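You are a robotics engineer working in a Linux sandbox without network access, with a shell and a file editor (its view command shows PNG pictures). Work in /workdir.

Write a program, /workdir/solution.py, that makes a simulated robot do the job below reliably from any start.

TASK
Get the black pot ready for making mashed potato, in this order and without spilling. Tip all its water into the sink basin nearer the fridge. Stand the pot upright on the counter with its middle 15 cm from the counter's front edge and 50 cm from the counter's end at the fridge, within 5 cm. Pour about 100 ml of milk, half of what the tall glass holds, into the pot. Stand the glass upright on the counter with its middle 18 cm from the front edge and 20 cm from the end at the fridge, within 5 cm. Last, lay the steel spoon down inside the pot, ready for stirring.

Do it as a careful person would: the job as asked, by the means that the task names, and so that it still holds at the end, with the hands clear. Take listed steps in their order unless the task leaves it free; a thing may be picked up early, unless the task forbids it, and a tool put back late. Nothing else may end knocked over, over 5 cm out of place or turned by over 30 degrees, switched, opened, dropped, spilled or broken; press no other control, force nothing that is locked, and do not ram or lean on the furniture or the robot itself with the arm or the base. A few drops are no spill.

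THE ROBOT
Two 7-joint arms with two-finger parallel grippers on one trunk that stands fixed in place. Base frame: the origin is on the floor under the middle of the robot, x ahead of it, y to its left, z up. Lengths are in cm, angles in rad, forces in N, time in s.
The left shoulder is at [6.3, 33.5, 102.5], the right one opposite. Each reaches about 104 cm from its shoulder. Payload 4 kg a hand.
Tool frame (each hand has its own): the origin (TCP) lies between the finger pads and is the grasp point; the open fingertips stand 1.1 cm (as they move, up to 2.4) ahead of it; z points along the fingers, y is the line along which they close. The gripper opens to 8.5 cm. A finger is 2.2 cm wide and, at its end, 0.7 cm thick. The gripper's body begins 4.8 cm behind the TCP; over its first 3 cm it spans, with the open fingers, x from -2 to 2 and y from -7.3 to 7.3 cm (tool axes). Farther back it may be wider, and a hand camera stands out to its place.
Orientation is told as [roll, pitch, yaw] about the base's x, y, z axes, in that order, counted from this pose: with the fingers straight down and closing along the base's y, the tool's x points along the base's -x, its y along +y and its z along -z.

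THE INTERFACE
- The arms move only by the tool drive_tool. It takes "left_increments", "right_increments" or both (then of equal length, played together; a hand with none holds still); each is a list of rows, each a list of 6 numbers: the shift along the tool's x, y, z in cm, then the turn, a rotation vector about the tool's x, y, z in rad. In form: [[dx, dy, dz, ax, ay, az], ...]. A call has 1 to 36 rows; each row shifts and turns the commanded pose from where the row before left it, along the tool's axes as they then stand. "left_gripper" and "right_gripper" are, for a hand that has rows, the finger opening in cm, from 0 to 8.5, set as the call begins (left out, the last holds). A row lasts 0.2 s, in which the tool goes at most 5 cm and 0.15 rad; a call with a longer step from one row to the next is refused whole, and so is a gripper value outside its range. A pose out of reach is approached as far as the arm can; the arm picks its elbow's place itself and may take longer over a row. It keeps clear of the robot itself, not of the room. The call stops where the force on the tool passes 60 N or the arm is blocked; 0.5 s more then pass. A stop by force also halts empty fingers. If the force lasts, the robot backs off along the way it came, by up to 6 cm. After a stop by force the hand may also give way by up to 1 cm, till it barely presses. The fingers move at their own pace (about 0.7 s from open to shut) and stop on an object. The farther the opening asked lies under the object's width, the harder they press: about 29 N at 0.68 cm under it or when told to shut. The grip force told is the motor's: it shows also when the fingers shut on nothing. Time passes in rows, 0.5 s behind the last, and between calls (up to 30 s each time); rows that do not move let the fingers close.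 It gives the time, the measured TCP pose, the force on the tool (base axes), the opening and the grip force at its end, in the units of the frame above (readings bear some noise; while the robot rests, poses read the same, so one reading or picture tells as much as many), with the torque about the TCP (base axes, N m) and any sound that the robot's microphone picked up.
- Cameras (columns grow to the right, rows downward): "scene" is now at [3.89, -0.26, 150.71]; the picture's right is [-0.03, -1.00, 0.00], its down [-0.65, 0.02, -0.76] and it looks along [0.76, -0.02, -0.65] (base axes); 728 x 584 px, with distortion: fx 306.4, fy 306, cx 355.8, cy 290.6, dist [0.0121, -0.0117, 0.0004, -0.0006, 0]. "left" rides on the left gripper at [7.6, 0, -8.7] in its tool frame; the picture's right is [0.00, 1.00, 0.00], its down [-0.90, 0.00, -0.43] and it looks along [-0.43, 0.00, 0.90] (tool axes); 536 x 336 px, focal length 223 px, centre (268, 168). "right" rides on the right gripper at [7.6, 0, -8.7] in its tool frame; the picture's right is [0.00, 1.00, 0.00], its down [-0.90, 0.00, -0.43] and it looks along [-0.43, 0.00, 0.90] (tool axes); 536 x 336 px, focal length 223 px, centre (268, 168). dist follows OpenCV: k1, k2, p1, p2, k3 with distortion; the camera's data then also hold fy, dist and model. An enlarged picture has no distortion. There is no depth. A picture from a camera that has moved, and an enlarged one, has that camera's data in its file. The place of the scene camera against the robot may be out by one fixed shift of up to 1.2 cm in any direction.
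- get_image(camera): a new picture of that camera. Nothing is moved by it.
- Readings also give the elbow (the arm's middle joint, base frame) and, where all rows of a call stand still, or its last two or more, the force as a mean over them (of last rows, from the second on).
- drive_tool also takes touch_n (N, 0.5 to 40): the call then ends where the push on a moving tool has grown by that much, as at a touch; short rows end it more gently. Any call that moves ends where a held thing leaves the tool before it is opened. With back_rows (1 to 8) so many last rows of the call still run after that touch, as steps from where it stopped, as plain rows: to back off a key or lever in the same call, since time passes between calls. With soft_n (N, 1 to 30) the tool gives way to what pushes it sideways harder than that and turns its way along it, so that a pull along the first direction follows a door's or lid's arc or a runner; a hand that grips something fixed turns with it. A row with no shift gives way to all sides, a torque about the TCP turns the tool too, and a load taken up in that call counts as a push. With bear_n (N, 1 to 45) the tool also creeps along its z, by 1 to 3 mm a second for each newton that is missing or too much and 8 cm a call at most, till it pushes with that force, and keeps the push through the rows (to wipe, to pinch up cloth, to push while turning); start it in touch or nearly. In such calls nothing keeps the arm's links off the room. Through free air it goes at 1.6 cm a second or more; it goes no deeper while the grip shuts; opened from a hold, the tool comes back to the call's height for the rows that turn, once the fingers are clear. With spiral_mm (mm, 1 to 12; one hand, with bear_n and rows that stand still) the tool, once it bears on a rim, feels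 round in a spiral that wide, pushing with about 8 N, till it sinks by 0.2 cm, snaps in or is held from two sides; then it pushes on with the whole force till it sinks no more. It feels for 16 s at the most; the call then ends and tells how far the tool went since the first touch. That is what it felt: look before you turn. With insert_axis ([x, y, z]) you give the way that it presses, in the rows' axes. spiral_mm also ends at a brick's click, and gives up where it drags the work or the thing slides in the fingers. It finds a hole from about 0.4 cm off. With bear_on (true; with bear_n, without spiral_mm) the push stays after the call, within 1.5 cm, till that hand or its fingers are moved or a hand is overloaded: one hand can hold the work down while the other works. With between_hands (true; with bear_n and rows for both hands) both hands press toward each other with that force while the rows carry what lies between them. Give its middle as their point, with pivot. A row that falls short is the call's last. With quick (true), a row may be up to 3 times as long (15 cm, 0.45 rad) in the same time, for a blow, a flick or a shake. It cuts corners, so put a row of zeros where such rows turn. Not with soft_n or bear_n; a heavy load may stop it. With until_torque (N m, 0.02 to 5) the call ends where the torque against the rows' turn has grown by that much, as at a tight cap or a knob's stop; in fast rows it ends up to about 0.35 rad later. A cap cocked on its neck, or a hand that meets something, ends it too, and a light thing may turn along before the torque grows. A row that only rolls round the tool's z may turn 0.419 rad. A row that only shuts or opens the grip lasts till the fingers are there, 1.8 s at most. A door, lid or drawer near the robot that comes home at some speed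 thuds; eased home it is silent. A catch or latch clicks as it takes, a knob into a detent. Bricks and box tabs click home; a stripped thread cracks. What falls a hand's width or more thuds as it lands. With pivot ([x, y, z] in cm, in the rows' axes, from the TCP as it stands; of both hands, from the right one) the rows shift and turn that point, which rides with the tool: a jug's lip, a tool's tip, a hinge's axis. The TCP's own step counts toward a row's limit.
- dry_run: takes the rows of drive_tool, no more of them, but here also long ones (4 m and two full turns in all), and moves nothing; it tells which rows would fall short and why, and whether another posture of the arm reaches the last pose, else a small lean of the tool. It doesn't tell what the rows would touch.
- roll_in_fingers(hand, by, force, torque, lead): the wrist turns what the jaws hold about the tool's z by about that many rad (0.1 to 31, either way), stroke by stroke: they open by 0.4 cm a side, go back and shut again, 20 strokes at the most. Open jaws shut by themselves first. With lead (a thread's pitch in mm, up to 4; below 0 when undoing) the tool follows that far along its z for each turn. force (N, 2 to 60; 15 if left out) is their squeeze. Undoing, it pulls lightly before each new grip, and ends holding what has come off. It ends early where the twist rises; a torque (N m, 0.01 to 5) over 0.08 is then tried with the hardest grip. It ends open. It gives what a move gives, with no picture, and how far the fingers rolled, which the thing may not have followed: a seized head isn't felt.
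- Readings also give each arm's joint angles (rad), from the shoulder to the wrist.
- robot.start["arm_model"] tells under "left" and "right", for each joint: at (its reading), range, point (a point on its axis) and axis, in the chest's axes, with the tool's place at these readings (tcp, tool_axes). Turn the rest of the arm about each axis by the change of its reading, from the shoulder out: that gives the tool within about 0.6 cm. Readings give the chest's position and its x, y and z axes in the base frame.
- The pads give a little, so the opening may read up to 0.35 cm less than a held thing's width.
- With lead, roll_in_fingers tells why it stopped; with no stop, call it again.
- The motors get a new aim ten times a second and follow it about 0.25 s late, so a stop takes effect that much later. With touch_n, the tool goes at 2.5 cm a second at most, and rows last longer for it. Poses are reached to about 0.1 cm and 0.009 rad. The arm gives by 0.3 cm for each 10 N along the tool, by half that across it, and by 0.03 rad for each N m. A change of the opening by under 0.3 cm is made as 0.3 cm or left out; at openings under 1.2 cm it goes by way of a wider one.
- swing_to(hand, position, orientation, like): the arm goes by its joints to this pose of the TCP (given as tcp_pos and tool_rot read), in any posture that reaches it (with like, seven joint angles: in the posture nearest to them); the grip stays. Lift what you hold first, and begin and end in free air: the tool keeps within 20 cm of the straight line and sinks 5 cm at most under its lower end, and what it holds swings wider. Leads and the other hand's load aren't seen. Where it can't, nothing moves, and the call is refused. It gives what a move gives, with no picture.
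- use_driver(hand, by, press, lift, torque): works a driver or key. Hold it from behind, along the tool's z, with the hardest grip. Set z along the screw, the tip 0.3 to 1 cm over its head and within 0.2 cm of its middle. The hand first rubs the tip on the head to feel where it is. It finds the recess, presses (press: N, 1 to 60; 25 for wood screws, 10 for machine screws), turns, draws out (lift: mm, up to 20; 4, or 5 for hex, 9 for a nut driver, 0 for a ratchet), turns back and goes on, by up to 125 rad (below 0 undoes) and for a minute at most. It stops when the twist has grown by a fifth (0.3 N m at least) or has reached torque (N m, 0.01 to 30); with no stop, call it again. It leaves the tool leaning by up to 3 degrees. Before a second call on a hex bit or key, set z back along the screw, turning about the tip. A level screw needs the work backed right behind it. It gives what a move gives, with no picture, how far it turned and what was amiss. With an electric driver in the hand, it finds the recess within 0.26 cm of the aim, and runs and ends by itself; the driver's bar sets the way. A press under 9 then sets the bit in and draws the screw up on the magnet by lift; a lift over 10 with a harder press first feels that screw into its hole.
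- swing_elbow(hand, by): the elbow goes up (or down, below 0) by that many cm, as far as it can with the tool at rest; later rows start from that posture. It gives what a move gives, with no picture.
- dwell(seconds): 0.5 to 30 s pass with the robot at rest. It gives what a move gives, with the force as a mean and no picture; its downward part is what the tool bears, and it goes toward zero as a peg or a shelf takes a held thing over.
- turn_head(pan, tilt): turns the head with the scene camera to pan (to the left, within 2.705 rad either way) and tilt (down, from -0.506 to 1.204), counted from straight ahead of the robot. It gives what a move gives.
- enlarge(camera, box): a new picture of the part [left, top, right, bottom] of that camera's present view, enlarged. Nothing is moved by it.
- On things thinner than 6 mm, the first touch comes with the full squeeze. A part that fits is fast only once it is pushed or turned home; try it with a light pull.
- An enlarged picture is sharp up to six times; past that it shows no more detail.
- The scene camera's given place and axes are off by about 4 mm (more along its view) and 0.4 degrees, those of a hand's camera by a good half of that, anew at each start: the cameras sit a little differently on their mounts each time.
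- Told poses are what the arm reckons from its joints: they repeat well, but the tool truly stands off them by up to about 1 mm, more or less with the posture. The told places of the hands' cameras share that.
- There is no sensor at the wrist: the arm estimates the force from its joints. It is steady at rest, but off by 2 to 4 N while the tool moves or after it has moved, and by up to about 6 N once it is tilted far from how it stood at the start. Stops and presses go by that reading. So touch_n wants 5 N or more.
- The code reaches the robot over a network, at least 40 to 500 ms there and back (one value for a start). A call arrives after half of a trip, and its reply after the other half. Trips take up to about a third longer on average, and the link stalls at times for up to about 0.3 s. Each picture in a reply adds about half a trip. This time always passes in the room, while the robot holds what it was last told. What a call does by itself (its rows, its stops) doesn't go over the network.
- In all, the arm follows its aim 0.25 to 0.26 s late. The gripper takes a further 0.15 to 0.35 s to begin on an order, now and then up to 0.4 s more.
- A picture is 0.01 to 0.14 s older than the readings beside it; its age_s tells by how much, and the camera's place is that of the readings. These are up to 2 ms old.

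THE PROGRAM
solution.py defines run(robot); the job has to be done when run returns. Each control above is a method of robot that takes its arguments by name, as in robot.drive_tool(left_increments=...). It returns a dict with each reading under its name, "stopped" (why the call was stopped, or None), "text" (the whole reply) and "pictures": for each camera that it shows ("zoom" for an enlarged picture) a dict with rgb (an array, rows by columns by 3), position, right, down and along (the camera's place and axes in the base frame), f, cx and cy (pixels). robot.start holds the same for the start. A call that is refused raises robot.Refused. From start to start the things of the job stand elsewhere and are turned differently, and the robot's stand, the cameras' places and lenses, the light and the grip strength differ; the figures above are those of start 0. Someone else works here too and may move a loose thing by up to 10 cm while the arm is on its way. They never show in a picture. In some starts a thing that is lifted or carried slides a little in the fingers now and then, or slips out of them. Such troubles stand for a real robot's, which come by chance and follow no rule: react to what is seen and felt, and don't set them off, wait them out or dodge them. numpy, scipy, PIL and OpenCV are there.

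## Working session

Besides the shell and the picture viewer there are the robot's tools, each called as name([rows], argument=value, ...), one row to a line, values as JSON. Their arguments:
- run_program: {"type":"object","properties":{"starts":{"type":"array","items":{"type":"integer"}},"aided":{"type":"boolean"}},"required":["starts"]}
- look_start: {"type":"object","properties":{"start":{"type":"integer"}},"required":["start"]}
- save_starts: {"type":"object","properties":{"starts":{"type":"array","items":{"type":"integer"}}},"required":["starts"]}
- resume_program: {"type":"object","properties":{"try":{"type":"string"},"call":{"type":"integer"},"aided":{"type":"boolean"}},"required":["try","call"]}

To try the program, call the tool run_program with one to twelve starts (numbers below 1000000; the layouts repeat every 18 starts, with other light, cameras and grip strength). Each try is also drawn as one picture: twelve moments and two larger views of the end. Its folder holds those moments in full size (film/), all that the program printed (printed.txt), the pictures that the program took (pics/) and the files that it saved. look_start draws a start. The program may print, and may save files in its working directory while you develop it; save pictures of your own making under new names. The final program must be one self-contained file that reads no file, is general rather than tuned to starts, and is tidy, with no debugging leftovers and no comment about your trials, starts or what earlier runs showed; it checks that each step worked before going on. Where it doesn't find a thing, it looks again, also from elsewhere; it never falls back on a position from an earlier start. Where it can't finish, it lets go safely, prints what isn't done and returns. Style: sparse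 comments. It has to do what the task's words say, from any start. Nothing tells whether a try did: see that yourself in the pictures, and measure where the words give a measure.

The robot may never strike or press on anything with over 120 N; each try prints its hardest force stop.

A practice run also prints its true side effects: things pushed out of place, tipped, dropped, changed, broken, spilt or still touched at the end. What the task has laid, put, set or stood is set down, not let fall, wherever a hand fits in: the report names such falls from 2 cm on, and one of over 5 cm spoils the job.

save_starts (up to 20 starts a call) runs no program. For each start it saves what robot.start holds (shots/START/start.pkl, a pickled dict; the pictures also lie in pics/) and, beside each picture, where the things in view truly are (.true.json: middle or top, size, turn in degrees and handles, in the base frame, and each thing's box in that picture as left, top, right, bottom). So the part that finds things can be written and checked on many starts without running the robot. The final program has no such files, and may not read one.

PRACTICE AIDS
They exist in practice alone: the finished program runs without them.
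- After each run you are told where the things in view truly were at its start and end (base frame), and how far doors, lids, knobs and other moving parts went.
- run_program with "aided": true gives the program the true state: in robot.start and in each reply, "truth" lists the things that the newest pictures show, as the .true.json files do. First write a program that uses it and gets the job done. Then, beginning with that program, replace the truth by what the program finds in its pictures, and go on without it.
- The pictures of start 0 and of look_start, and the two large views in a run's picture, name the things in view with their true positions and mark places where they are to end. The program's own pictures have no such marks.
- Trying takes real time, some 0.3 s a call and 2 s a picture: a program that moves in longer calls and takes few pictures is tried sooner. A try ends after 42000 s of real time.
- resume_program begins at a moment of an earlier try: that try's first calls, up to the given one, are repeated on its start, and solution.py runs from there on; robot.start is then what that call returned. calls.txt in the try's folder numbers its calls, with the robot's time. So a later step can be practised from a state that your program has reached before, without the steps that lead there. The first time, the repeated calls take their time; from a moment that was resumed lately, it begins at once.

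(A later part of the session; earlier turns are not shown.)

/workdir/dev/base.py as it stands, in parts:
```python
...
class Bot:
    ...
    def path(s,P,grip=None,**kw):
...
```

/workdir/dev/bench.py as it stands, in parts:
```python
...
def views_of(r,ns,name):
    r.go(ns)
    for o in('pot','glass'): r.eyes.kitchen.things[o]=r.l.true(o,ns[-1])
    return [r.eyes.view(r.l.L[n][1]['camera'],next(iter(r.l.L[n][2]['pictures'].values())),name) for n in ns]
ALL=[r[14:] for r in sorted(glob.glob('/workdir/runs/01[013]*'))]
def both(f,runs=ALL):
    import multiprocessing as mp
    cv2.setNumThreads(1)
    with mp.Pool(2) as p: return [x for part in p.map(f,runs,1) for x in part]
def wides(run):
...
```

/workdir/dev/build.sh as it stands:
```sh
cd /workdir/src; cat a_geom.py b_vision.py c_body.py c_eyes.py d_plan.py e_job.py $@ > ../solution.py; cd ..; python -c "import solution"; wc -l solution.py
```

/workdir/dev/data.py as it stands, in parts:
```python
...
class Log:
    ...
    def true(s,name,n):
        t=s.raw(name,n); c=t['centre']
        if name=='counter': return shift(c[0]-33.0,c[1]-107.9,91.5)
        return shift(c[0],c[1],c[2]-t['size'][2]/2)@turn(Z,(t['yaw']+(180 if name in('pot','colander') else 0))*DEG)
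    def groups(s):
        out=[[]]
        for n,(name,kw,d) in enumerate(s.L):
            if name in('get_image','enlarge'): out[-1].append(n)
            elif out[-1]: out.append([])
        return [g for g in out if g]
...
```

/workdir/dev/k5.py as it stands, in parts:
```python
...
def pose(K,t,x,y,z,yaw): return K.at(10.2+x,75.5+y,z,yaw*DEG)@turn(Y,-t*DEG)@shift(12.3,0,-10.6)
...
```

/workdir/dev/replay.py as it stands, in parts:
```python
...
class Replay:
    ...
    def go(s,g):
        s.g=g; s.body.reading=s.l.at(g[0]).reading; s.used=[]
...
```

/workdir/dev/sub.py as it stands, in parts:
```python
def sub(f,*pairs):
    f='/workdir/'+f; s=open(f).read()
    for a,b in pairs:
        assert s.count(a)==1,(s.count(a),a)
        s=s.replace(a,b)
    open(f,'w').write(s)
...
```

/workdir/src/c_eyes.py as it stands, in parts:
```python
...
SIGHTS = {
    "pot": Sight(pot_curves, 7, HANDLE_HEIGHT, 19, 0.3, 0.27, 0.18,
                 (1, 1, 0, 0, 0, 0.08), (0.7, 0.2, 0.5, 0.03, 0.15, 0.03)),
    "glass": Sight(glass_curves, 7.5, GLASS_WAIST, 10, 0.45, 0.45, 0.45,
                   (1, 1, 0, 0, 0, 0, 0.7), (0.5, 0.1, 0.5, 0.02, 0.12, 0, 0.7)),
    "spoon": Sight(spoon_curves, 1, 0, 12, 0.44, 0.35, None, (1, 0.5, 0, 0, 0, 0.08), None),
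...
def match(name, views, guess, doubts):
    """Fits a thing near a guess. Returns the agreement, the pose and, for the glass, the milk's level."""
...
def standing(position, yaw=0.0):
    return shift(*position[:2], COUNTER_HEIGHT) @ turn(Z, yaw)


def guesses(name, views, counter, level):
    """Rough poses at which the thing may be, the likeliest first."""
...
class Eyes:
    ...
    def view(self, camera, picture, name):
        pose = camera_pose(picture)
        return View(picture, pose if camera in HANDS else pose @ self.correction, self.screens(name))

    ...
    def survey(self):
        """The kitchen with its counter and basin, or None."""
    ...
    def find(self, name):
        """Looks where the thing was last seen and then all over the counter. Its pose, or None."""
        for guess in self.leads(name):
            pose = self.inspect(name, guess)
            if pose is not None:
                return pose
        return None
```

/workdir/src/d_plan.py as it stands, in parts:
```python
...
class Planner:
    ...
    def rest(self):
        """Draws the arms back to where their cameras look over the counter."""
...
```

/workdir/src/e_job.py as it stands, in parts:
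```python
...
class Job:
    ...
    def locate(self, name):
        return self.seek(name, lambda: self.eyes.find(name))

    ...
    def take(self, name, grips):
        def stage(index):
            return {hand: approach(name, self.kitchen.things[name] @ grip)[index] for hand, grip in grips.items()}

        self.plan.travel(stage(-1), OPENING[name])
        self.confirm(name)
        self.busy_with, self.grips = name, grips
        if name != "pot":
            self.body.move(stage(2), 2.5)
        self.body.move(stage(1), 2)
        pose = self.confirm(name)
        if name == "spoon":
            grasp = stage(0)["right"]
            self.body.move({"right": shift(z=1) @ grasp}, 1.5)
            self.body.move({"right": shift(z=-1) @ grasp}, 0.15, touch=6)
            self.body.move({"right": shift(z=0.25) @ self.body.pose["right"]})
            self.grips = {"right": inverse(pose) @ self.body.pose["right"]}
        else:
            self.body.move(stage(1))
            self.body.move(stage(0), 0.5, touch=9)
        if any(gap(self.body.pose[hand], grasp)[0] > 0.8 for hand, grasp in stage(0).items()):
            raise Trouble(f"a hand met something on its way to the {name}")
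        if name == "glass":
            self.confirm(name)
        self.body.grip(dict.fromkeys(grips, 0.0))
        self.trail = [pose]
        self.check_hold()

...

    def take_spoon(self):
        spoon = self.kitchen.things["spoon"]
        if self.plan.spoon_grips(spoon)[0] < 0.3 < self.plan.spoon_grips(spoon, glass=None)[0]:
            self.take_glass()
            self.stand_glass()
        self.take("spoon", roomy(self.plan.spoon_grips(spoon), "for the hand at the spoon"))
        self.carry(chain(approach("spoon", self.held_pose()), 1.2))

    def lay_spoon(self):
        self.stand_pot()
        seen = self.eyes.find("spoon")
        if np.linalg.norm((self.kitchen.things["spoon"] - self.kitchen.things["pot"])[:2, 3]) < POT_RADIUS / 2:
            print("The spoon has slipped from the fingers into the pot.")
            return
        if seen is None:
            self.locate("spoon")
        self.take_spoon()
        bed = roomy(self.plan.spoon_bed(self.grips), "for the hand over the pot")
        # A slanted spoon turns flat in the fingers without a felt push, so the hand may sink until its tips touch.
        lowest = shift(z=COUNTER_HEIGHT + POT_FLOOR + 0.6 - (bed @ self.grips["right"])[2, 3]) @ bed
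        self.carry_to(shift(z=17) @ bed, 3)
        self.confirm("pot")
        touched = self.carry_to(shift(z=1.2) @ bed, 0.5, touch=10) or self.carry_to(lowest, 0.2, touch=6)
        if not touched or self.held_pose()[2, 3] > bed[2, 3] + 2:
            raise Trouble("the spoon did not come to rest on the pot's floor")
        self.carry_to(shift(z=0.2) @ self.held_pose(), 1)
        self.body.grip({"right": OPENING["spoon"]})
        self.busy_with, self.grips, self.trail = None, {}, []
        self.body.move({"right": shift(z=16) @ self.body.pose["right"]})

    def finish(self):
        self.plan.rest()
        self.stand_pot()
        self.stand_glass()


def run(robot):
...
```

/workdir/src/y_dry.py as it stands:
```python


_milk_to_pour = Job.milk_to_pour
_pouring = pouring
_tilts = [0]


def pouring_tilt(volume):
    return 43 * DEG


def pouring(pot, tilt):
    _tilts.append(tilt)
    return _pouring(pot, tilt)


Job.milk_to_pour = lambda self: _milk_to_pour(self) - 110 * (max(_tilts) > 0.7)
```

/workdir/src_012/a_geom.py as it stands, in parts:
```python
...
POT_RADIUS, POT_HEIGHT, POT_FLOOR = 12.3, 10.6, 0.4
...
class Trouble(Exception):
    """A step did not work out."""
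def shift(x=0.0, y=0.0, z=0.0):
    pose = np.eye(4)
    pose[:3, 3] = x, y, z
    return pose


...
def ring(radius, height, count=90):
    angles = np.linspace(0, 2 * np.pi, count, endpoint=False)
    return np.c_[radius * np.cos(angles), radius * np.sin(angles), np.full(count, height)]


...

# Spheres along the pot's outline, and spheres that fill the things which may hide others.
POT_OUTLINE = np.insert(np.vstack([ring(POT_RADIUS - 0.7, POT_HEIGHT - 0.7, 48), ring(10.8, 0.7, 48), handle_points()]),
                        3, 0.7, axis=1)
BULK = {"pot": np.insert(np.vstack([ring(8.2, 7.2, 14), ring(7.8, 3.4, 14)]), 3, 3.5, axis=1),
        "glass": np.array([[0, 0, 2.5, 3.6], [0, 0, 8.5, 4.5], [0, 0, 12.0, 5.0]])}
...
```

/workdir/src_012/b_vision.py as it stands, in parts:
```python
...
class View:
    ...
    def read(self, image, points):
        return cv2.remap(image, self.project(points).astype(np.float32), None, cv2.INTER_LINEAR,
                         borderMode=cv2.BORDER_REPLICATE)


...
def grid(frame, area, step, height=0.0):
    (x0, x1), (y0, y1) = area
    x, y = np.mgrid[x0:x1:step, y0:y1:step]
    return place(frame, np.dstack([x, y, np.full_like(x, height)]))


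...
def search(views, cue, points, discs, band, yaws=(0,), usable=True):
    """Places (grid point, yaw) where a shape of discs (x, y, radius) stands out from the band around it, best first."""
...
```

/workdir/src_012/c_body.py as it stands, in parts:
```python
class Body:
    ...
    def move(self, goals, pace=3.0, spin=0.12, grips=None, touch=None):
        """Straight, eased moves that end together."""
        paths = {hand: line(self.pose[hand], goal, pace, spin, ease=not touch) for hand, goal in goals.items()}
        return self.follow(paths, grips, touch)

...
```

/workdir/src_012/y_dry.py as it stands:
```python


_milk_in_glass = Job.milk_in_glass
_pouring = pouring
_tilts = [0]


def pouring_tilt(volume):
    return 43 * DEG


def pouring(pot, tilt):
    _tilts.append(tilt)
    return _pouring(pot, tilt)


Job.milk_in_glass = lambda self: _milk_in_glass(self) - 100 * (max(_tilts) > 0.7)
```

View /tmp/m.png

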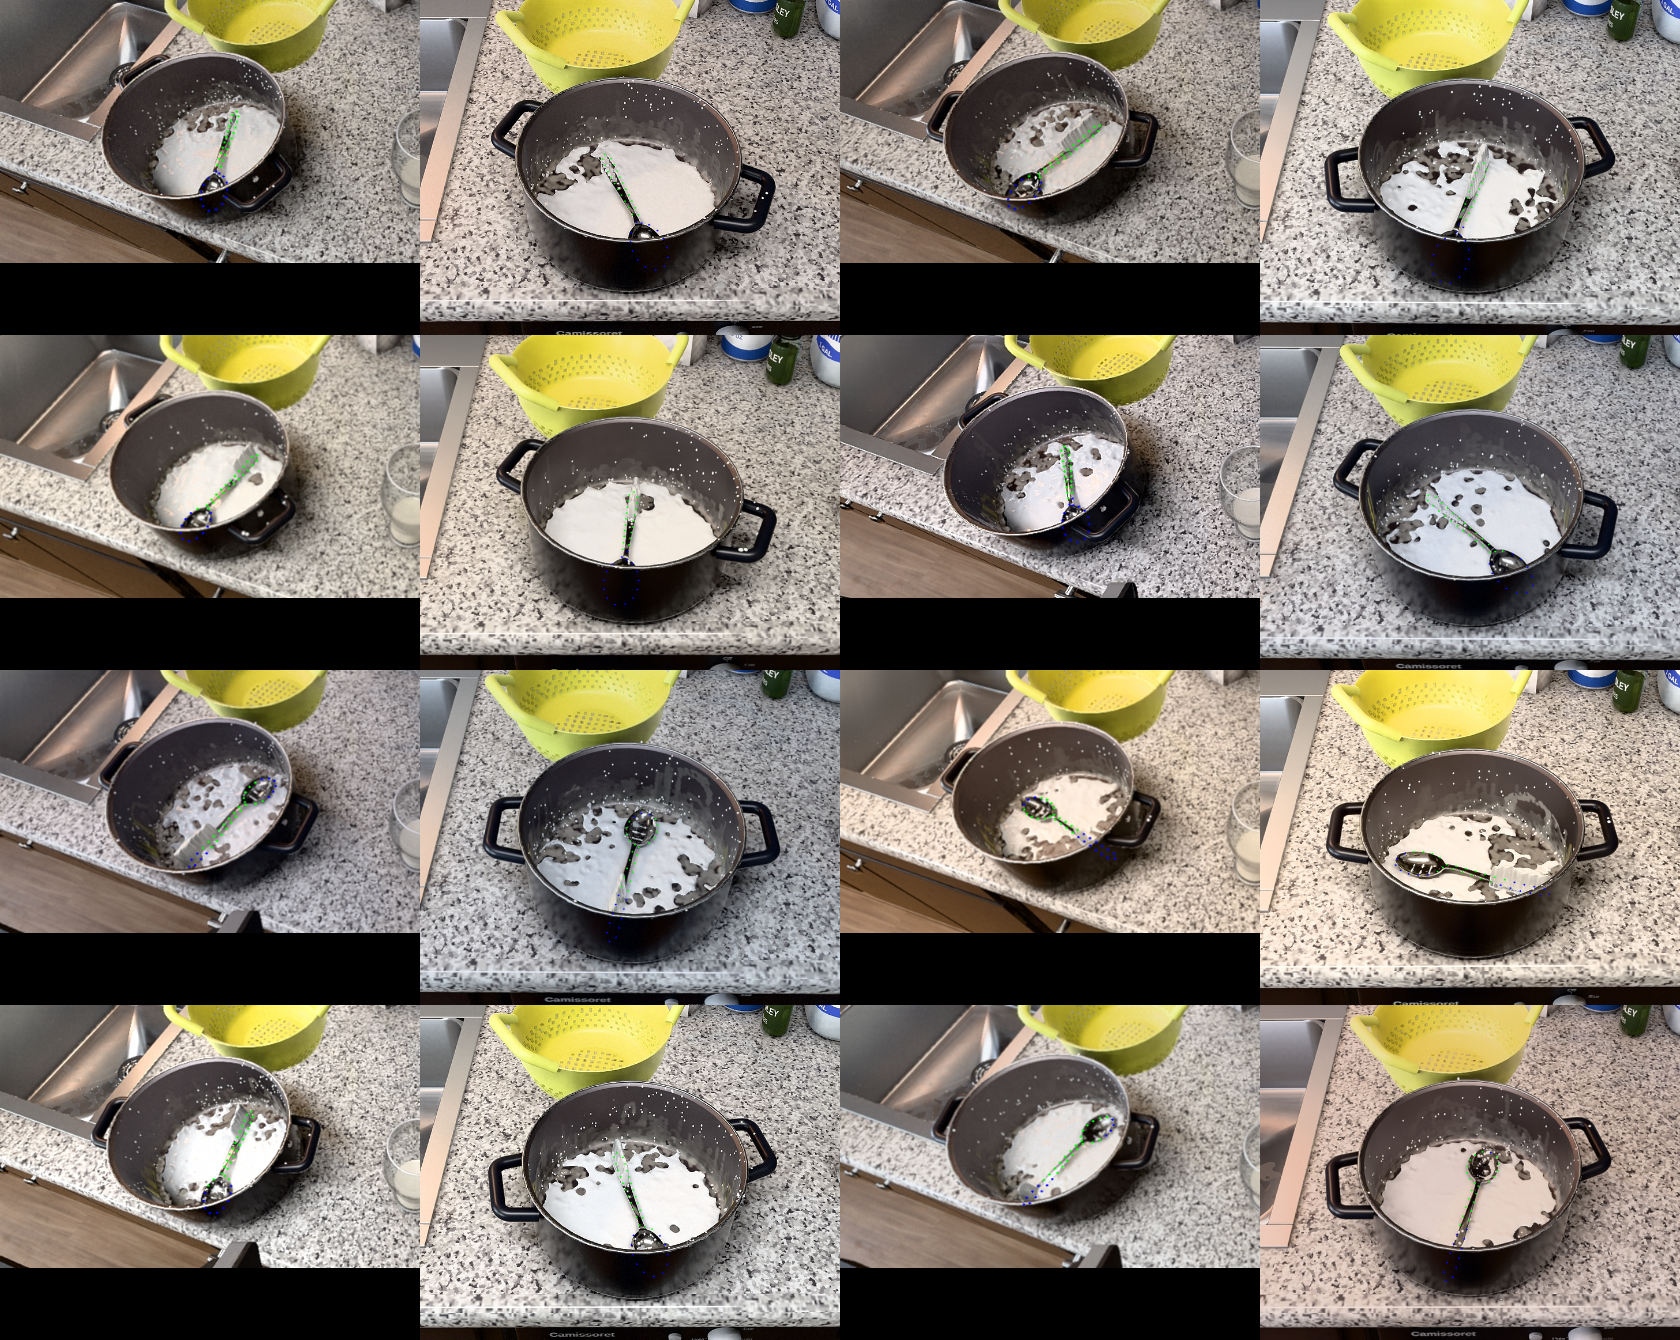

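```bash
cd /workdir; cp -r src src_014; python - <<'E'
import sys; sys.path.insert(0,'dev')
from sub import *
sub('src/a_geom.py',
 ('and spheres that fill the things which may hide others.','and spheres that make up the things which may hide others.'),
 ('np.insert(np.vstack([ring(8.2, 7.2, 14), ring(7.8, 3.4, 14)]), 3, 3.5, axis=1)','np.insert(np.vstack([ring(10.6, height, 24) for height in (1.5, 4, 6.5, 9.2)]), 3, 1.3, axis=1)'))
sub('src/e_job.py',
 ('''            self.body.move({"right": shift(z=0.25) @ self.body.pose["right"]})
''','''            # The lower fingertip of a slanted hand rises off the counter by itself as it closes.
            self.body.move({"right": shift(z=max(0.25 - abs(grasp[2, 1]), 0.05)) @ self.body.pose["right"]})
'''),
 ('''    def take_spoon(self):
        spoon = self.kitchen.things["spoon"]
''','''    def spoon_in_pot(self):
        """Whether the spoon is seen in the pot, or went there last and shows nowhere else."""
        self.eyes.find("spoon")
        return np.linalg.norm((self.kitchen.things["spoon"] - self.kitchen.things["pot"])[:2, 3]) < POT_RADIUS / 2

    def take_spoon(self):
        spoon = self.locate("spoon")
'''),
 ('''        seen = self.eyes.find("spoon")
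        if np.linalg.norm((self.kitchen.things["spoon"] - self.kitchen.things["pot"])[:2, 3]) < POT_RADIUS / 2:
            print("The spoon has slipped from the fingers into the pot.")
            return
        if seen is None:
            self.locate("spoon")
''','''        if self.spoon_in_pot():
            return
'''),
 ('''        self.body.move({"right": shift(z=16) @ self.body.pose["right"]})

    def finish(self):
        self.plan.rest()
''','''        self.body.move({"right": shift(z=16) @ self.body.pose["right"]})
        self.plan.rest()
        if not self.spoon_in_pot():
            raise Trouble("the spoon does not lie in the pot")

    def finish(self):
        self.plan.rest()
'''))
E
bash dev/build.sh; cat > /tmp/tw.py <<'E'
import sys; sys.path.insert(0,'/workdir/dev')
from bench import *
def one(run):
    out=[];k=0
    for r,kind,ns in wides(run):
        if kind!='small': continue
        k+=1
        if k>3 and k%8: continue
        for name in('glass','spoon'):
            views=views_of(r,ns,name); T=r.l.true(name,ns[-1]); t=time.process_time()
            g=guesses(name,views,r.eyes.kitchen.counter,7.5); e=err(g[0],T)
            out.append((run,ns[0],name,np.hypot(*e[:2]),abs(e[2]) if name=='spoon' else 0,time.process_time()-t))
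    return out
R=both(one,[r for r in ALL if r.startswith(('013','011'))])
print(len(R),'time',np.mean([x[5] for x in R]),max(x[5] for x in R))
for x in R:
    if x[3]>1 or x[4]>8: print(x)
E
cd dev; OMP_NUM_THREADS=1 timeout 570 python /tmp/tw.py
```

```text
1395 solution.py
94 time 2.159499256840425 3.2493082200000005
('011_start60', 63, 'glass', np.float64(5.29369581714336), 0, 1.4467423520000011)
('013_start1024', 19, 'spoon', np.float64(1.266348179054589), np.float64(5.951183739516523), 2.5992037600000018)
('013_start106', 87, 'spoon', np.float64(9.321759052954201), np.float64(171.88690300491305), 2.7143314269999905)
('013_start106', 181, 'spoon', np.float64(9.134306035259602), np.float64(171.79691567210733), 2.8321429370000004)
('013_start96', 63, 'glass', np.float64(16.857536383386247), 0, 1.3373166350000076)
('013_start99', 64, 'glass', np.float64(1.2855948522874612), 0, 1.3170577530000003)
```

```bash
cd /workdir/dev; sed -i "s/^G\['BULK'\].*//" /tmp/tin.py; OMP_NUM_THREADS=1 timeout 300 python -u /tmp/tin.py | cut -c1-80; cat > /tmp/tg.py <<'E'
import sys; sys.path.insert(0,'/workdir/dev')
from bench import *
import re
for run in [r[14:] for r in sorted(glob.glob('/workdir/runs/012*'))]:
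    txt=open(f'/workdir/runs/{run}/printed.txt').read()
    ns=[int(n) for n in re.findall(r'\n(\d+) get_image left',txt) if int(n)>110]
    if not ns: continue
    r=Replay(run); gs=r.l.groups()
    for g in gs[:2]:
        r.go(g[:5]); K=r.eyes.survey()
        if K: break
    L=r.l.L
    m=re.findall(r'SEEN pot  3 a \S+ \[\s*(\S+)\s+(\S+)',txt)[-1]
    K.things['pot']=standing([float(m[0]),float(m[1])])
    for n in ns:
        r.go([n]); views=[r.eyes.view(L[k][1]['camera'],next(iter(L[k][2]['pictures'].values())),'glass') for k in (n,n+1,n+2)]
        found=search(views, milkiness, grid(K.counter, [(-5, 50), (-5, 56)], 0.25, 4.5), [(0, 0, 3)], 4)
        g=guesses('glass',views,K.counter,5.5)
        print(run,n,[p[:2] for p,_ in found[:4]],[(p[:2,3],round(match('glass',views,p,SIGHTS['glass'].standing)[0],2)) for p in g],re.findall(r'SEEN glass  3 a \S+ \[\s*(\S+)\s+(\S+)',txt)[-1])
E
OMP_NUM_THREADS=1 timeout 250 python /tmp/tg.py
```

```text
012_start1009 [np.float64(0.35), np.float64(0.5)] [48.81 -2.63] 164 0.57(73) 0.2
012_start1008 [np.float64(0.31), np.float64(0.83)] [49.92 -2.11] -161 0.78(80) 0
012_start1011 [np.float64(0.38), np.float64(0.72)] [45.52  1.72] -139 0.79(64) 0
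012_start1010 [np.float64(0.31), np.float64(0.5)] [55.05 -3.03] 172 0.59(83) 0.6
012_start1014 [np.float64(0.58), np.float64(0.32)] [54.74 -2.57] 76 0.68(71) 0.4
012_start1012 [np.float64(0.61), np.float64(0.36)] [45.48 -3.43] -16 0.60(42) 0.
012_start1015 [np.float64(0.31), np.float64(0.6)] [45.05 -4.04] -168 0.76(77) 0.
012_start1016 [np.float64(0.67), np.float64(0.2)] [45.08 -0.92] -16 0.46(38) 1.0
012_start1021 [np.float64(0.24), np.float64(0.5)] [46.21 -1.89] 146 0.56(84) 0.3
012_start1022 [np.float64(0.29), np.float64(0.16)] [50.85 -0.82] -67 0.31(37) 0.
012_start1023 [np.float64(0.55), np.float64(0.37)] [44.86  4.06] -5 0.52(53) 0.4
012_start1024 [np.float64(0.86), np.float64(0.24)] [50.23 -2.48] 19 0.89(48) 1.0
012_start1008 117 [array([ 58.93, -26.1 ]), array([ 81.  , -37.71]), array([ 77.54, -43.99]), array([ 80.8 , -45.47])] [(array([ 59.24, -26.33]), np.float64(0.83)), (array([ 76.94, -43.16]), np.float64(0.46)), (array([ 80.97, -37.83]), np.float64(0.41))] ('55.43', '-33.13')
012_start1008 122 [array([ 62.94, -27.08]), array([ 81.  , -37.46]), array([ 77.05, -44.49]), array([ 63.8 , -44.57])] [(array([ 59.44, -26.34]), np.float64(0.81)), (array([ 80.89, -37.72]), np.float64(0.38)), (array([ 77.28, -43.93]), np.float64(0.37))] ('55.43', '-33.13')
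012_start1008 127 [array([ 81.74, -36.21]), array([ 75.86, -14.  ]), array([ 68.2 , -29.29]), array([ 85.52, -40.69])] [(array([ 82.02, -37.1 ]), np.float64(0.15)), (array([ 67.51, -29.54]), np.float64(0.11)), (array([ 76.24, -13.72]), np.float64(0.09))] ('55.43', '-33.13')
012_start1008 137 [array([68.56, -6.29]), array([59.55, -4.1 ]), array([78.05, -3.98]), array([76.31, -6.49])] [(array([61.02, -3.39]), np.float64(0.15)), (array([66.67, -6.98]), np.float64(0.14)), (array([79.63, -5.54]), np.float64(0.12))] ('55.43', '-33.13')
012_start1008 142 [array([ 58.48, -34.1 ]), array([ 77.04, -43.74]), array([ 80.75, -37.22]), array([ 69.52, -40.29])] [(array([ 79.64, -37.78]), np.float64(0.39)), (array([ 77.87, -43.24]), np.float64(0.39)), (array([ 57.64, -34.36]), np.float64(0.26))] ('55.43', '-33.13')
012_start1009 113 [array([ 58.59, -33.9 ]), array([ 80.59, -37.2 ]), array([ 76.57, -43.94]), array([ 69.08, -40.18])] [(array([ 75.37, -42.56]), np.float64(0.41)), (array([ 80.03, -37.67]), np.float64(0.39)), (array([ 57.67, -33.74]), np.float64(0.37))] ('55.11', '-33.18')
012_start1010 115 [array([ 63.23, -33.53]), array([ 85.23, -37.  ]), array([ 80.74, -43.01]), array([ 88.99, -48.25])] [(array([ 63.07, -33.38]), np.float64(0.36)), (array([ 85.47, -36.7 ]), np.float64(0.05)), (array([ 79.73, -42.44]), np.float64(0.04))] ('59.4', '-32.86')
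012_start1010 151 [array([57.2 , -3.28]), array([ 58.48, -32.28]), array([ 85.23, -37.5 ]), array([67.95, -4.02])] [(array([ 59.36, -32.75]), np.float64(0.65)), (array([57.12, -2.65]), np.float64(0.13)), (array([ 85.11, -38.42]), np.float64(0.07))] ('59.4', '-32.86')
012_start1011 118 [array([53.41, -0.1 ]), array([65.66, -1.1 ]), array([58.41, -7.35]), array([ 77.17, -28.09])] [(array([57.51, -7.03]), np.float64(0.19)), (array([66.21,  0.86]), np.float64(0.14)), (array([52.63, -0.53]), np.float64(0.09))] ('50.46', '-27.82')
012_start1011 123 [array([ 53.17, -27.86]), array([ 71.18, -38.6 ]), array([ 75.43, -32.59]), array([ 64.18, -35.1 ])] [(array([ 75.02, -32.88]), np.float64(0.37)), (array([ 70.94, -37.97]), np.float64(0.23)), (array([ 51.84, -28.09]), np.float64(0.22))] ('50.46', '-27.82')
012_start1012 112 [array([69.13, -6.89]), array([ 56.87, -13.36]), array([ 54.37, -13.85]), array([53.39, -5.35])] [(array([ 56.89, -12.61]), np.float64(0.2)), (array([ 55.3 , -13.56]), np.float64(0.18)), (array([69.15, -6.98]), np.float64(0.12))] ('50.03', '-33.32')
012_start1012 117 [array([ 53.06, -34.35]), array([ 71.78, -43.9 ]), array([ 76.05, -37.41]), array([ 65.04, -39.88])] [(array([ 71.33, -43.05]), np.float64(0.41)), (array([ 76.25, -37.69]), np.float64(0.38)), (array([ 52.21, -34.  ]), np.float64(0.37))] ('50.03', '-33.32')
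012_start1014 120 [array([ 66.69, -29.32]), array([ 70.19, -29.82]), array([ 86.2 , -37.56]), array([ 81.95, -44.06])] [(array([ 67.33, -29.74]), np.float64(0.82)), (array([ 67.51, -29.75]), np.float64(0.81)), (array([ 85.58, -37.56]), np.float64(0.39))] ('58.34', '-32.67')
012_start1014 125 [array([ 85.95, -36.81]), array([ 71.44, -30.32]), array([ 82.2 , -44.06]), array([ 84.68, -17.56])] [(array([ 67.47, -29.8 ]), np.float64(0.79)), (array([ 82.16, -44.36]), np.float64(0.4)), (array([ 85.72, -37.68]), np.float64(0.41))] ('58.34', '-32.67')
012_start1014 130 [array([ 82.2 , -42.56]), array([ 86.68, -19.81]), array([ 78.19, -33.07]), array([ 87.7 , -37.81])] [(array([ 78.72, -31.99]), np.float64(0.1)), (array([ 87.21, -20.88]), np.float64(0.12)), (array([ 80.9 , -42.83]), np.float64(0.09))] ('58.34', '-32.67')
012_start1014 140 [array([85.67, -5.31]), array([61.43, -6.33]), array([73.42, -2.57]), array([72.68, -7.57])] [(array([85.15, -5.88]), np.float64(0.17)), (array([74.97, -1.77]), np.float64(0.13)), (array([61.06, -5.64]), np.float64(0.09))] ('58.34', '-32.67')
012_start1014 145 [array([ 62.19, -33.83]), array([ 85.2 , -37.31]), array([ 82.45, -43.81]), array([ 73.7 , -39.82])] [(array([ 81.96, -42.96]), np.float64(0.4)), (array([ 84.63, -37.53]), np.float64(0.4)), (array([ 61.12, -34.49]), np.float64(0.29))] ('58.34', '-32.67')
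012_start1015 118 [array([69.74, -7.42]), array([52.23, -4.97]), array([44.23, -3.99]), array([ 77.31, -33.9 ])] [(array([71.29, -7.63]), np.float64(0.11)), (array([51.8 , -4.79]), np.float64(0.11)), (array([43.74, -3.44]), np.float64(0.11))] ('49.77', '-33.15')
012_start1015 123 [array([ 52.81, -34.22]), array([ 72.34, -43.91]), array([ 75.82, -37.65]), array([ 64.82, -39.93])] [(array([ 75.83, -37.29]), np.float64(0.45)), (array([ 71.69, -43.03]), np.float64(0.42)), (array([ 51.62, -33.63]), np.float64(0.26))] ('49.77', '-33.15')
012_start1016 113 [array([ 53.18, -34.21]), array([ 71.45, -43.43]), array([ 75.94, -36.67]), array([ 61.71, -51.44])] [(array([ 72.12, -43.51]), np.float64(0.4)), (array([ 76.71, -37.36]), np.float64(0.39)), (array([ 52.59, -33.54]), np.float64(0.22))] ('50.38', '-33.')
012_start1021 114 [array([ 53.55, -34.  ]), array([ 71.31, -43.49]), array([ 75.8 , -37.73]), array([ 77.56, -48.48])] [(array([ 71.16, -42.9 ]), np.float64(0.41)), (array([ 76.34, -37.07]), np.float64(0.37)), (array([ 52.52, -33.21]), np.float64(0.24))] ('50.61', '-33.05')
012_start1022 112 [array([ 51.71, -26.25]), array([ 74.95, -35.04]), array([ 80.43, -45.55]), array([ 42.97, -17.49])] [(array([ 50.79, -26.18]), np.float64(0.8)), (array([ 80.23, -45.11]), np.float64(0.43)), (array([ 74.91, -34.71]), np.float64(0.41))] ('53.43', '-33.05')
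012_start1022 117 [array([ 53.46, -25.76]), array([ 78.2 , -36.04]), array([ 79.43, -45.29]), array([ 54.48, -10.76])] [(array([ 51.01, -26.3 ]), np.float64(0.82)), (array([ 78.05, -36.19]), np.float64(0.42)), (array([ 79.29, -44.88]), np.float64(0.41))] ('53.43', '-33.05')
012_start1022 122 [array([ 60.21, -24.77]), array([ 71.94, -42.78]), array([ 63.69, -42.77]), array([ 73.45, -35.04])] [(array([ 63.91, -42.04]), np.float64(0.11)), (array([ 59.75, -25.12]), np.float64(0.09)), (array([ 71.82, -43.85]), np.float64(0.03))] ('53.43', '-33.05')
012_start1022 132 [array([57.99, -3.26]), array([ 81.94, -39.8 ]), array([80.49, -3.3 ]), array([73.99, -6.04])] [(array([81.14, -3.27]), np.float64(0.11)), (array([56.83, -2.7 ]), np.float64(0.12)), (array([ 81.9 , -39.35]), np.float64(0.04))] ('53.43', '-33.05')
012_start1022 137 [array([ 56.2 , -34.01]), array([ 76.69, -43.29]), array([ 80.45, -37.3 ]), array([ 69.69, -40.03])] [(array([ 76.09, -42.9 ]), np.float64(0.42)), (array([ 55.8 , -33.73]), np.float64(0.39)), (array([ 80.39, -38.12]), np.float64(0.39))] ('53.43', '-33.05')
012_start1022 224 [array([ 52.95, -32.51]), array([53.  , -0.51]), array([49.25, -1.5 ]), array([ 86.69, -42.05])] [(array([ 53.5 , -33.03]), np.float64(0.65)), (array([53.97, -0.43]), np.float64(0.12)), (array([49.7 , -0.69]), np.float64(0.08))] ('53.43', '-33.05')
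012_start1023 113 [array([ 53.01, -28.49]), array([ 72.05, -39.18]), array([ 76.03, -32.92]), array([ 64.53, -35.45])] [(array([ 72.14, -38.67]), np.float64(0.4)), (array([ 76.96, -32.83]), np.float64(0.42)), (array([ 52.56, -27.39]), np.float64(0.24))] ('50.21', '-27.7')
012_start1024 118 [array([57.11, -4.38]), array([ 81.98, -32.52]), array([77.11, -6.04]), array([ 62.64, -12.36])] [(array([78.04, -5.8 ]), np.float64(0.1)), (array([ 81.78, -32.79]), np.float64(0.12)), (array([56.92, -4.94]), np.float64(0.1))] ('55.77', '-32.64')
012_start1024 123 [array([ 58.74, -33.62]), array([ 80.25, -37.03]), array([ 76.28, -43.05]), array([ 69.27, -39.83])] [(array([ 75.36, -42.46]), np.float64(0.41)), (array([ 79.8 , -37.12]), np.float64(0.39)), (array([ 58.52, -33.51]), np.float64(0.34))] ('55.77', '-32.64')
```

```bash
cd /workdir; python - <<'E'
import sys; sys.path.insert(0,'dev')
from sub import *
sub('src/c_eyes.py',('10, 0.45, 0.45, 0.45,','10, 0.53, 0.46, 0.46,'))
E
grep -h "SEEN glass" runs/01[0-4]*/printed.txt | awk '{h=($3=="held"); a=h?$6:$5; if (a<0.62) print $1,h,a,$0}' | cut -c1-150 | sort -k3,3n | awk '{ $1="";$2="";$3=""; print}' | head -70; bash dev/build.sh y_dry.py z_log.py
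```

```text
   UNSEEN glass 3 a 0.13 [ 79.01 -36.3 99. ] yaw 0.0 tilt 0.0 moved 0.20 level 6.80 148 ml
   UNSEEN glass 1 a 0.43 [ 63.62 -34.5 99. ] yaw 0.0 tilt 0.0 moved 0.24 level 3.66 58 ml
   UNSEEN glass 1 a 0.44 [ 68.17 -36.74 99. ] yaw 0.0 tilt 0.0 moved 0.31 level 7.66 184 ml
   UNSEEN glass 1 a 0.45 [ 63.34 -33.85 99. ] yaw 0.0 tilt 0.0 moved 0.17 level 4.91 87 ml
   UNSEEN glass 1 a 0.45 [ 68.32 -37.57 99. ] yaw 0.0 tilt 0.0 moved 0.01 level 7.51 177 ml
   UNSEEN glass 1 a 0.46 [ 67.76 -36.9 99. ] yaw 0.0 tilt 0.0 moved 0.12 level 7.73 187 ml
   UNSEEN glass 1 a 0.46 [ 68.1 -37.45 99. ] yaw 0.0 tilt 0.0 moved 0.21 level 7.56 179 ml
   UNSEEN glass 1 a 0.47 [ 67.73 -36.93 99. ] yaw 0.0 tilt 0.0 moved 0.01 level 7.75 188 ml
   UNSEEN glass 1 a 0.48 [ 68.59 -28.46 99. ] yaw 0.0 tilt 0.0 moved 0.28 level 7.78 190 ml
   UNSEEN glass 1 a 0.48 [ 68.88 -28.54 99. ] yaw 0.0 tilt 0.0 moved 0.17 level 7.79 190 ml
   UNSEEN glass 3 a 0.48 [ 53.1 -32.64 99. ] yaw 0.0 tilt 0.0 moved 0.11 level 8.03 201 ml
   UNSEEN glass 1 a 0.49 [ 67.54 -31.8 99. ] yaw 0.0 tilt 0.0 moved 0.18 level 8.03 202 ml
   UNSEEN glass 1 a 0.49 [ 68.05 -36.94 99. ] yaw 0.0 tilt 0.0 moved 0.10 level 7.79 190 ml
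   UNSEEN glass 1 a 0.49 [ 68.28 -37.05 99. ] yaw 0.0 tilt 0.0 moved 0.21 level 7.80 190 ml
   UNSEEN glass 1 a 0.50 [ 67.66 -31.79 99. ] yaw 0.0 tilt 0.0 moved 0.04 level 8.03 201 ml
   UNSEEN glass 1 a 0.51 [ 69.9 -38.92 99. ] yaw 0.0 tilt 0.0 moved 0.53 level 5.50 104 ml
   UNSEEN glass 3 a 0.52 [ 53.2 -32.94 99. ] yaw -23.7 tilt 0.0 moved 0.31 level 8.29 214 ml
   UNSEEN glass 3 a 0.54 [ 52.87 -32.96 99. ] yaw -23.7 tilt 0.0 moved 0.64 level 8.75 237 ml
   SEEN glass 3 a 0.56 [ 52.35 -33.14 99. ] yaw 0.0 tilt 0.0 moved 0.34 level 8.07 203 ml
   SEEN glass 3 a 0.56 [ 52.45 -33.01 99. ] yaw -24.1 tilt 0.0 moved 0.66 level 8.12 206 ml
   SEEN glass 3 a 0.57 [ 52.64 -32.96 99. ] yaw 0.0 tilt 0.0 moved 0.44 level 8.56 228 ml
   SEEN glass 3 a 0.57 [ 53.05 -32.73 99. ] yaw -24.1 tilt 0.0 moved 0.79 level 8.41 220 ml
1480 solution.py
```

```bash
cd /workdir; sed -i 's/10, 0.53, 0.46, 0.46,/10, 0.55, 0.46, 0.46,/' src/c_eyes.py; bash dev/build.sh y_dry.py z_log.py
```

```text
1480 solution.py
```

run_program(starts=[109,110,112,114,119,122,123,124,137,140,142,143], aided=true)

```text
start 109: the program ran to its end; ended at 252 s after 195 calls; force stops 0; side effects: none; picture: runs/015_start109/film.png
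truly, at the start (base frame, cm): black pot middle [50.6, 4.5, 96.8], turned -163.0 degrees; far sink bowl middle [69.3, 41.8, 83.0], turned 180.0 degrees; sink counter middle [70.1, 54.9, 94.6], turned 180.0 degrees; tall glass middle [43.2, -24.8, 99.0], turned -73.0 degrees; counter beside the fridge top [57.0, -31.0, 91.5], turned 180.0 degrees; spoon middle [54.6, -47.4, 92.4], turned -151.0 degrees; dishwasher program dial middle [39.5, -15.0, 79.5], turned to 0.0 degrees (shut 0.0, open 240.0)
truly, at the end (base frame, cm): black pot middle [50.4, -3.4, 96.8], turned -174.0 degrees; far sink bowl middle [69.3, 41.8, 83.0], turned 180.0 degrees; sink counter middle [70.1, 54.9, 94.6], turned 180.0 degrees; tall glass middle [55.3, -32.5, 99.0], turned -46.0 degrees; counter beside the fridge top [57.0, -31.0, 91.5], turned 180.0 degrees; spoon middle [51.4, -2.6, 92.8], turned -145.0 degrees; pink dishcloth middle [41.7, 54.7, 92.8], its own corners [[45.3, 59.4, 92.2], [44.8, 59.7, 92.6], [43.4, 61.2, 92.6], [45.3, 59.6, 93.7]], 28% lying open
truly, parts that move: dishwasher program dial turns from 0 (shut) to 240 (open) degrees: 0 at the start, 0 to 0 on the way, 0 at the end; dishwasher power button slides from 0 (shut) to 2 (open) mm: -0 at the start, -0 to -0 on the way, -0 at the end; dishwasher start button slides from 0 (shut) to 2 (open) mm: -0 at the start, -0 to -0 on the way, -0 at the end; tap spout turns from -60 (shut) to 60 (open) degrees: 14 at the start, 14 to 14 on the way, 14 at the end; tap lever turns from 0 (shut) to 70 (open) degrees: 0 at the start, 0 to 0 on the way, 0 at the end
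 216, 510, 430]
SEEN pot  3 a 0.61 [50.43 -3.31 96.8 ] yaw 6.1 tilt 0.0 moved 0.17 
193 enlarge left [336, 16, 448, 86]
194 enlarge right [221, 101, 357, 186]
195 enlarge scene [468, 248, 603, 355]
SEEN glass  3 a 0.87 [ 55.3  -32.51  99.  ] yaw -16.1 tilt 0.0 moved 0.58 level 8.09 204 ml
Done.
                                                                                                                                                                                                                                                                                                                                                                                                                                                                                                                                                                                                                                                                                                                                                                                                                                                                                                                                                                                                                                                                                                                                                                                                                                                                                                                                                                                                                                                                                                                                                                                                                                                                                                                                                                                                                                                                                                                                                                                                                                                                                                                                                                                        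                                                                                                end

start 110: the program ran to its end; ended at 259 s after 168 calls; force stops 0; side effects: none; picture: runs/015_start110/film.png
truly, at the start (base frame, cm): black pot middle [55.6, 4.5, 96.8], turned -163.0 degrees; far sink bowl middle [74.3, 41.8, 83.0], turned 180.0 degrees; sink counter middle [75.1, 54.9, 94.6], turned 180.0 degrees; tall glass middle [71.1, -27.2, 99.0], turned 124.0 degrees; counter beside the fridge top [62.0, -31.0, 91.5], turned 180.0 degrees; spoon middle [51.6, -48.0, 92.4], turned 159.0 degrees
truly, at the end (base frame, cm): black pot middle [55.2, -1.9, 96.8], turned 162.0 degrees; far sink bowl middle [74.3, 41.8, 83.0], turned 180.0 degrees; sink counter middle [75.1, 54.9, 94.6], turned 180.0 degrees; tall glass middle [60.2, -33.0, 99.0], turned 109.0 degrees; counter beside the fridge top [62.0, -31.0, 91.5], turned 180.0 degrees; spoon middle [55.1, -1.8, 92.8], turned -138.0 degrees; pink dishcloth middle [46.7, 54.7, 92.8], its own corners [[50.3, 59.4, 92.2], [49.8, 59.7, 92.6], [48.4, 61.2, 92.6], [50.3, 59.6, 93.7]], 28% lying open
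truly, parts that move: dishwasher power button slides from 0 (shut) to 2 (open) mm: -0 at the start, -0 to -0 on the way, -0 at the end; dishwasher program dial turns from 0 (shut) to 240 (open) degrees: 0 at the start, 0 to 0 on the way, 0 at the end; dishwasher start button slides from 0 (shut) to 2 (open) mm: -0 at the start, -0 to -0 on the way, -0 at the end; tap spout turns from -60 (shut) to 60 (open) degrees: 14 at the start, 14 to 14 on the way, 14 at the end; tap lever turns from 0 (shut) to 70 (open) degrees: 0 at the start, 0 to 0 on the way, 0 at the end; soap pump slides from 0 (shut) to 13 (open) mm: -0 at the start, -0 to -0 on the way, -0 at the end
 216, 475, 390]
SEEN pot  3 a 0.76 [54.88 -1.97 96.8 ] yaw -17.5 tilt 0.0 moved 0.33 
166 enlarge left [321, 9, 428, 77]
167 enlarge right [229, 84, 361, 167]
168 enlarge scene [447, 242, 557, 330]
SEEN glass  3 a 0.86 [ 60.31 -33.1   99.  ] yaw -15.9 tilt 0.0 moved 0.07 level 8.02 201 ml
Done.
                                                                                                                                                                                                                                                                                                                                                                                                                                                                                                                                                                                                                                                                                                                                                                                                                                                                                                                                                                                                                                                                                                                                                                                                                                                                                                                                                                                                                                                                                    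                                                                                                                                                                                                                                                                                                                                                                                                                                                                                                                                                                                                                                                                                                                                                                                                    end

start 112: the program ran to its end; ended at 284 s after 200 calls; force stops 0; side effects: none; picture: runs/015_start112/film.png
truly, at the start (base frame, cm): black pot middle [45.6, 4.5, 96.8], turned -163.0 degrees; far sink bowl middle [64.3, 41.8, 83.0], turned 180.0 degrees; sink counter middle [65.1, 54.9, 94.6], turned 180.0 degrees; tall glass middle [67.3, -31.7, 99.0], turned -82.0 degrees; counter beside the fridge top [52.0, -31.0, 91.5], turned 180.0 degrees; spoon middle [55.8, -45.1, 92.4], turned -10.0 degrees
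truly, at the end (base frame, cm): black pot middle [45.3, -2.9, 96.8], turned -180.0 degrees; far sink bowl middle [64.3, 41.8, 83.0], turned 180.0 degrees; sink counter middle [65.1, 54.9, 94.6], turned 180.0 degrees; tall glass middle [50.2, -32.8, 99.0], turned -98.0 degrees; counter beside the fridge top [52.0, -31.0, 91.5], turned 180.0 degrees; spoon middle [44.8, -2.6, 92.8], turned -32.0 degrees; pink dishcloth middle [36.7, 54.7, 92.8], its own corners [[40.3, 59.4, 92.2], [39.8, 59.7, 92.6], [38.4, 61.2, 92.6], [40.3, 59.6, 93.7]], 28% lying open
truly, parts that move: dishwasher power button slides from 0 (shut) to 2 (open) mm: -0 at the start, -0 to -0 on the way, -0 at the end; dishwasher program dial turns from 0 (shut) to 240 (open) degrees: 0 at the start, 0 to 0 on the way, 0 at the end; dishwasher start button slides from 0 (shut) to 2 (open) mm: -0 at the start, -0 to -0 on the way, -0 at the end; tap spout turns from -60 (shut) to 60 (open) degrees: 14 at the start, 14 to 14 on the way, 14 at the end; tap lever turns from 0 (shut) to 70 (open) degrees: 0 at the start, 0 to 0 on the way, 0 at the end; soap pump slides from 0 (shut) to 13 (open) mm: -0 at the start, -0 to -0 on the way, -0 at the end
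 245, 477, 422]
SEEN pot  3 a 0.70 [45.31 -2.88 96.8 ] yaw 0.5 tilt 0.0 moved 0.15 
198 enlarge left [348, 24, 463, 96]
199 enlarge right [210, 116, 351, 205]
200 enlarge scene [444, 271, 555, 359]
SEEN glass  3 a 0.86 [ 50.1  -32.73  99.  ] yaw -24.1 tilt 0.0 moved 0.05 level 8.07 203 ml
Done.
                                                                                                                                                                                                                                                                                                                                                                                                                                                                                                                                                                                                                                                                                                                                                                                                                                                                                                                                                                                                                                                                                                                                                                                                                                                                                                                                                                                                                                                                                                                                                                                                                                                                                                                                                                                                                                                                                                                                                                                                                                                                                                                                                                                        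                                                                                                end

start 114: the program ran to its end; ended at 431 s after 272 calls; force stops 0; side effects: none; picture: runs/015_start114/film.png
truly, at the start (base frame, cm): black pot middle [55.6, 4.5, 96.8], turned -163.0 degrees; far sink bowl middle [74.3, 41.8, 83.0], turned 180.0 degrees; sink counter middle [75.1, 54.9, 94.6], turned 180.0 degrees; tall glass middle [67.7, -37.1, 99.0], turned 73.0 degrees; counter beside the fridge top [62.0, -31.0, 91.5], turned 180.0 degrees; spoon middle [47.4, -39.2, 92.4], turned 71.0 degrees
truly, at the end (base frame, cm): black pot middle [55.3, -2.8, 96.8], turned -180.0 degrees; far sink bowl middle [74.3, 41.8, 83.0], turned 180.0 degrees; sink counter middle [75.1, 54.9, 94.6], turned 180.0 degrees; tall glass middle [60.7, -32.9, 99.0], turned 53.0 degrees; counter beside the fridge top [62.0, -31.0, 91.5], turned 180.0 degrees; spoon middle [54.8, -3.5, 92.8], turned 60.0 degrees; pink dishcloth middle [46.7, 54.7, 92.8], its own corners [[50.3, 59.4, 92.2], [49.8, 59.7, 92.6], [48.4, 61.2, 92.6], [50.3, 59.6, 93.7]], 28% lying open
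truly, parts that move: dishwasher power button slides from 0 (shut) to 2 (open) mm: -0 at the start, -0 to -0 on the way, -0 at the end; dishwasher program dial turns from 0 (shut) to 240 (open) degrees: 0 at the start, 0 to 0 on the way, 0 at the end; dishwasher start button slides from 0 (shut) to 2 (open) mm: -0 at the start, -0 to -0 on the way, -0 at the end; tap spout turns from -60 (shut) to 60 (open) degrees: 14 at the start, 14 to 14 on the way, 14 at the end; tap lever turns from 0 (shut) to 70 (open) degrees: 0 at the start, 0 to 0 on the way, 0 at the end; soap pump slides from 0 (shut) to 13 (open) mm: -0 at the start, -0 to -0 on the way, -0 at the end
2, 221, 470, 380]
SEEN pot  3 a 0.67 [55.1  -2.73 96.8 ] yaw 0.6 tilt 0.0 moved 0.25 
270 enlarge left [320, 9, 429, 77]
271 enlarge right [229, 83, 360, 165]
272 enlarge scene [439, 243, 538, 323]
SEEN glass  3 a 0.82 [ 60.63 -32.78  99.  ] yaw -27.8 tilt 0.0 moved 0.03 level 8.07 203 ml
Done.
                                                                                                                                                                                                                                                                                                                                                                                                                                                                                                                                                                                                                                                                                                                                                                                                                                                                                                                                                                                                                                                                                                                                                                                                                                                                                                                                                                                                                                                                                    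                                                                                                                                                                                                                                                                                                                                                                                                                                                                                                                                                                                                                                                                                                                                                                                                    end

start 119: the program ran to its end; ended at 305 s after 168 calls; force stops 0; side effects: none; picture: runs/015_start119/film.png
truly, at the start (base frame, cm): black pot middle [50.6, 4.5, 96.8], turned -163.0 degrees; far sink bowl middle [69.3, 41.8, 83.0], turned 180.0 degrees; sink counter middle [70.1, 54.9, 94.6], turned 180.0 degrees; tall glass middle [41.9, -23.3, 99.0], turned -111.0 degrees; counter beside the fridge top [57.0, -31.0, 91.5], turned 180.0 degrees; spoon middle [57.2, -47.2, 92.4], turned -36.0 degrees; dishwasher program dial middle [39.5, -15.0, 79.5], turned to 0.0 degrees (shut 0.0, open 240.0)
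truly, at the end (base frame, cm): black pot middle [50.8, -3.3, 96.8], turned -174.0 degrees; far sink bowl middle [69.3, 41.8, 83.0], turned 180.0 degrees; sink counter middle [70.1, 54.9, 94.6], turned 180.0 degrees; tall glass middle [55.2, -32.8, 99.0], turned -90.0 degrees; counter beside the fridge top [57.0, -31.0, 91.5], turned 180.0 degrees; spoon middle [50.6, -3.2, 92.8], turned -39.0 degrees; pink dishcloth middle [41.7, 54.7, 92.8], its own corners [[45.3, 59.4, 92.2], [44.8, 59.7, 92.6], [43.4, 61.2, 92.6], [45.3, 59.6, 93.7]], 28% lying open
truly, parts that move: dishwasher program dial turns from 0 (shut) to 240 (open) degrees: 0 at the start, 0 to 0 on the way, 0 at the end; dishwasher power button slides from 0 (shut) to 2 (open) mm: -0 at the start, -0 to -0 on the way, -0 at the end; dishwasher start button slides from 0 (shut) to 2 (open) mm: -0 at the start, -0 to -0 on the way, -0 at the end; tap spout turns from -60 (shut) to 60 (open) degrees: 14 at the start, 14 to 14 on the way, 14 at the end; tap lever turns from 0 (shut) to 70 (open) degrees: 0 at the start, 0 to 0 on the way, 0 at the end; soap pump slides from 0 (shut) to 13 (open) mm: -0 at the start, -0 to -0 on the way, -0 at the end
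 222, 489, 417]
SEEN pot  3 a 0.62 [50.68 -3.06 96.8 ] yaw 5.9 tilt 0.0 moved 0.15 
166 enlarge left [334, 15, 446, 85]
167 enlarge right [217, 100, 354, 186]
168 enlarge scene [451, 252, 574, 351]
SEEN glass  3 a 0.86 [ 55.1  -32.66  99.  ] yaw -16.2 tilt 0.0 moved 0.02 level 8.07 204 ml
Done.
                                                                                                                                                                                                                                                                                                                                                                                                                                                                                                                                                                                                                                                                                                                                                                                                                                                                                                                                                                                                                                                                                                                                                                                                                                                                                                                                                                                                                                                                                                                                                                                                                                                                                                                                                                                                                                                                                                                                                                                                                                                                                                                                                                                        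                                                                                                end

start 122: the program ran to its end; ended at 288 s after 168 calls; force stops 0; side effects: none; picture: runs/015_start122/film.png
truly, at the start (base frame, cm): black pot middle [50.6, 4.5, 96.8], turned -163.0 degrees; far sink bowl middle [69.3, 41.8, 83.0], turned 180.0 degrees; sink counter middle [70.1, 54.9, 94.6], turned 180.0 degrees; tall glass middle [50.5, -26.2, 99.0], turned 22.0 degrees; spoon middle [67.0, -34.3, 92.4], turned 86.0 degrees; dishwasher program dial middle [39.5, -15.0, 79.5], turned to 0.0 degrees (shut 0.0, open 240.0); dishwasher power button middle [40.4, -9.0, 78.9], slid to -0.0 (shut 0.0, open 0.2)
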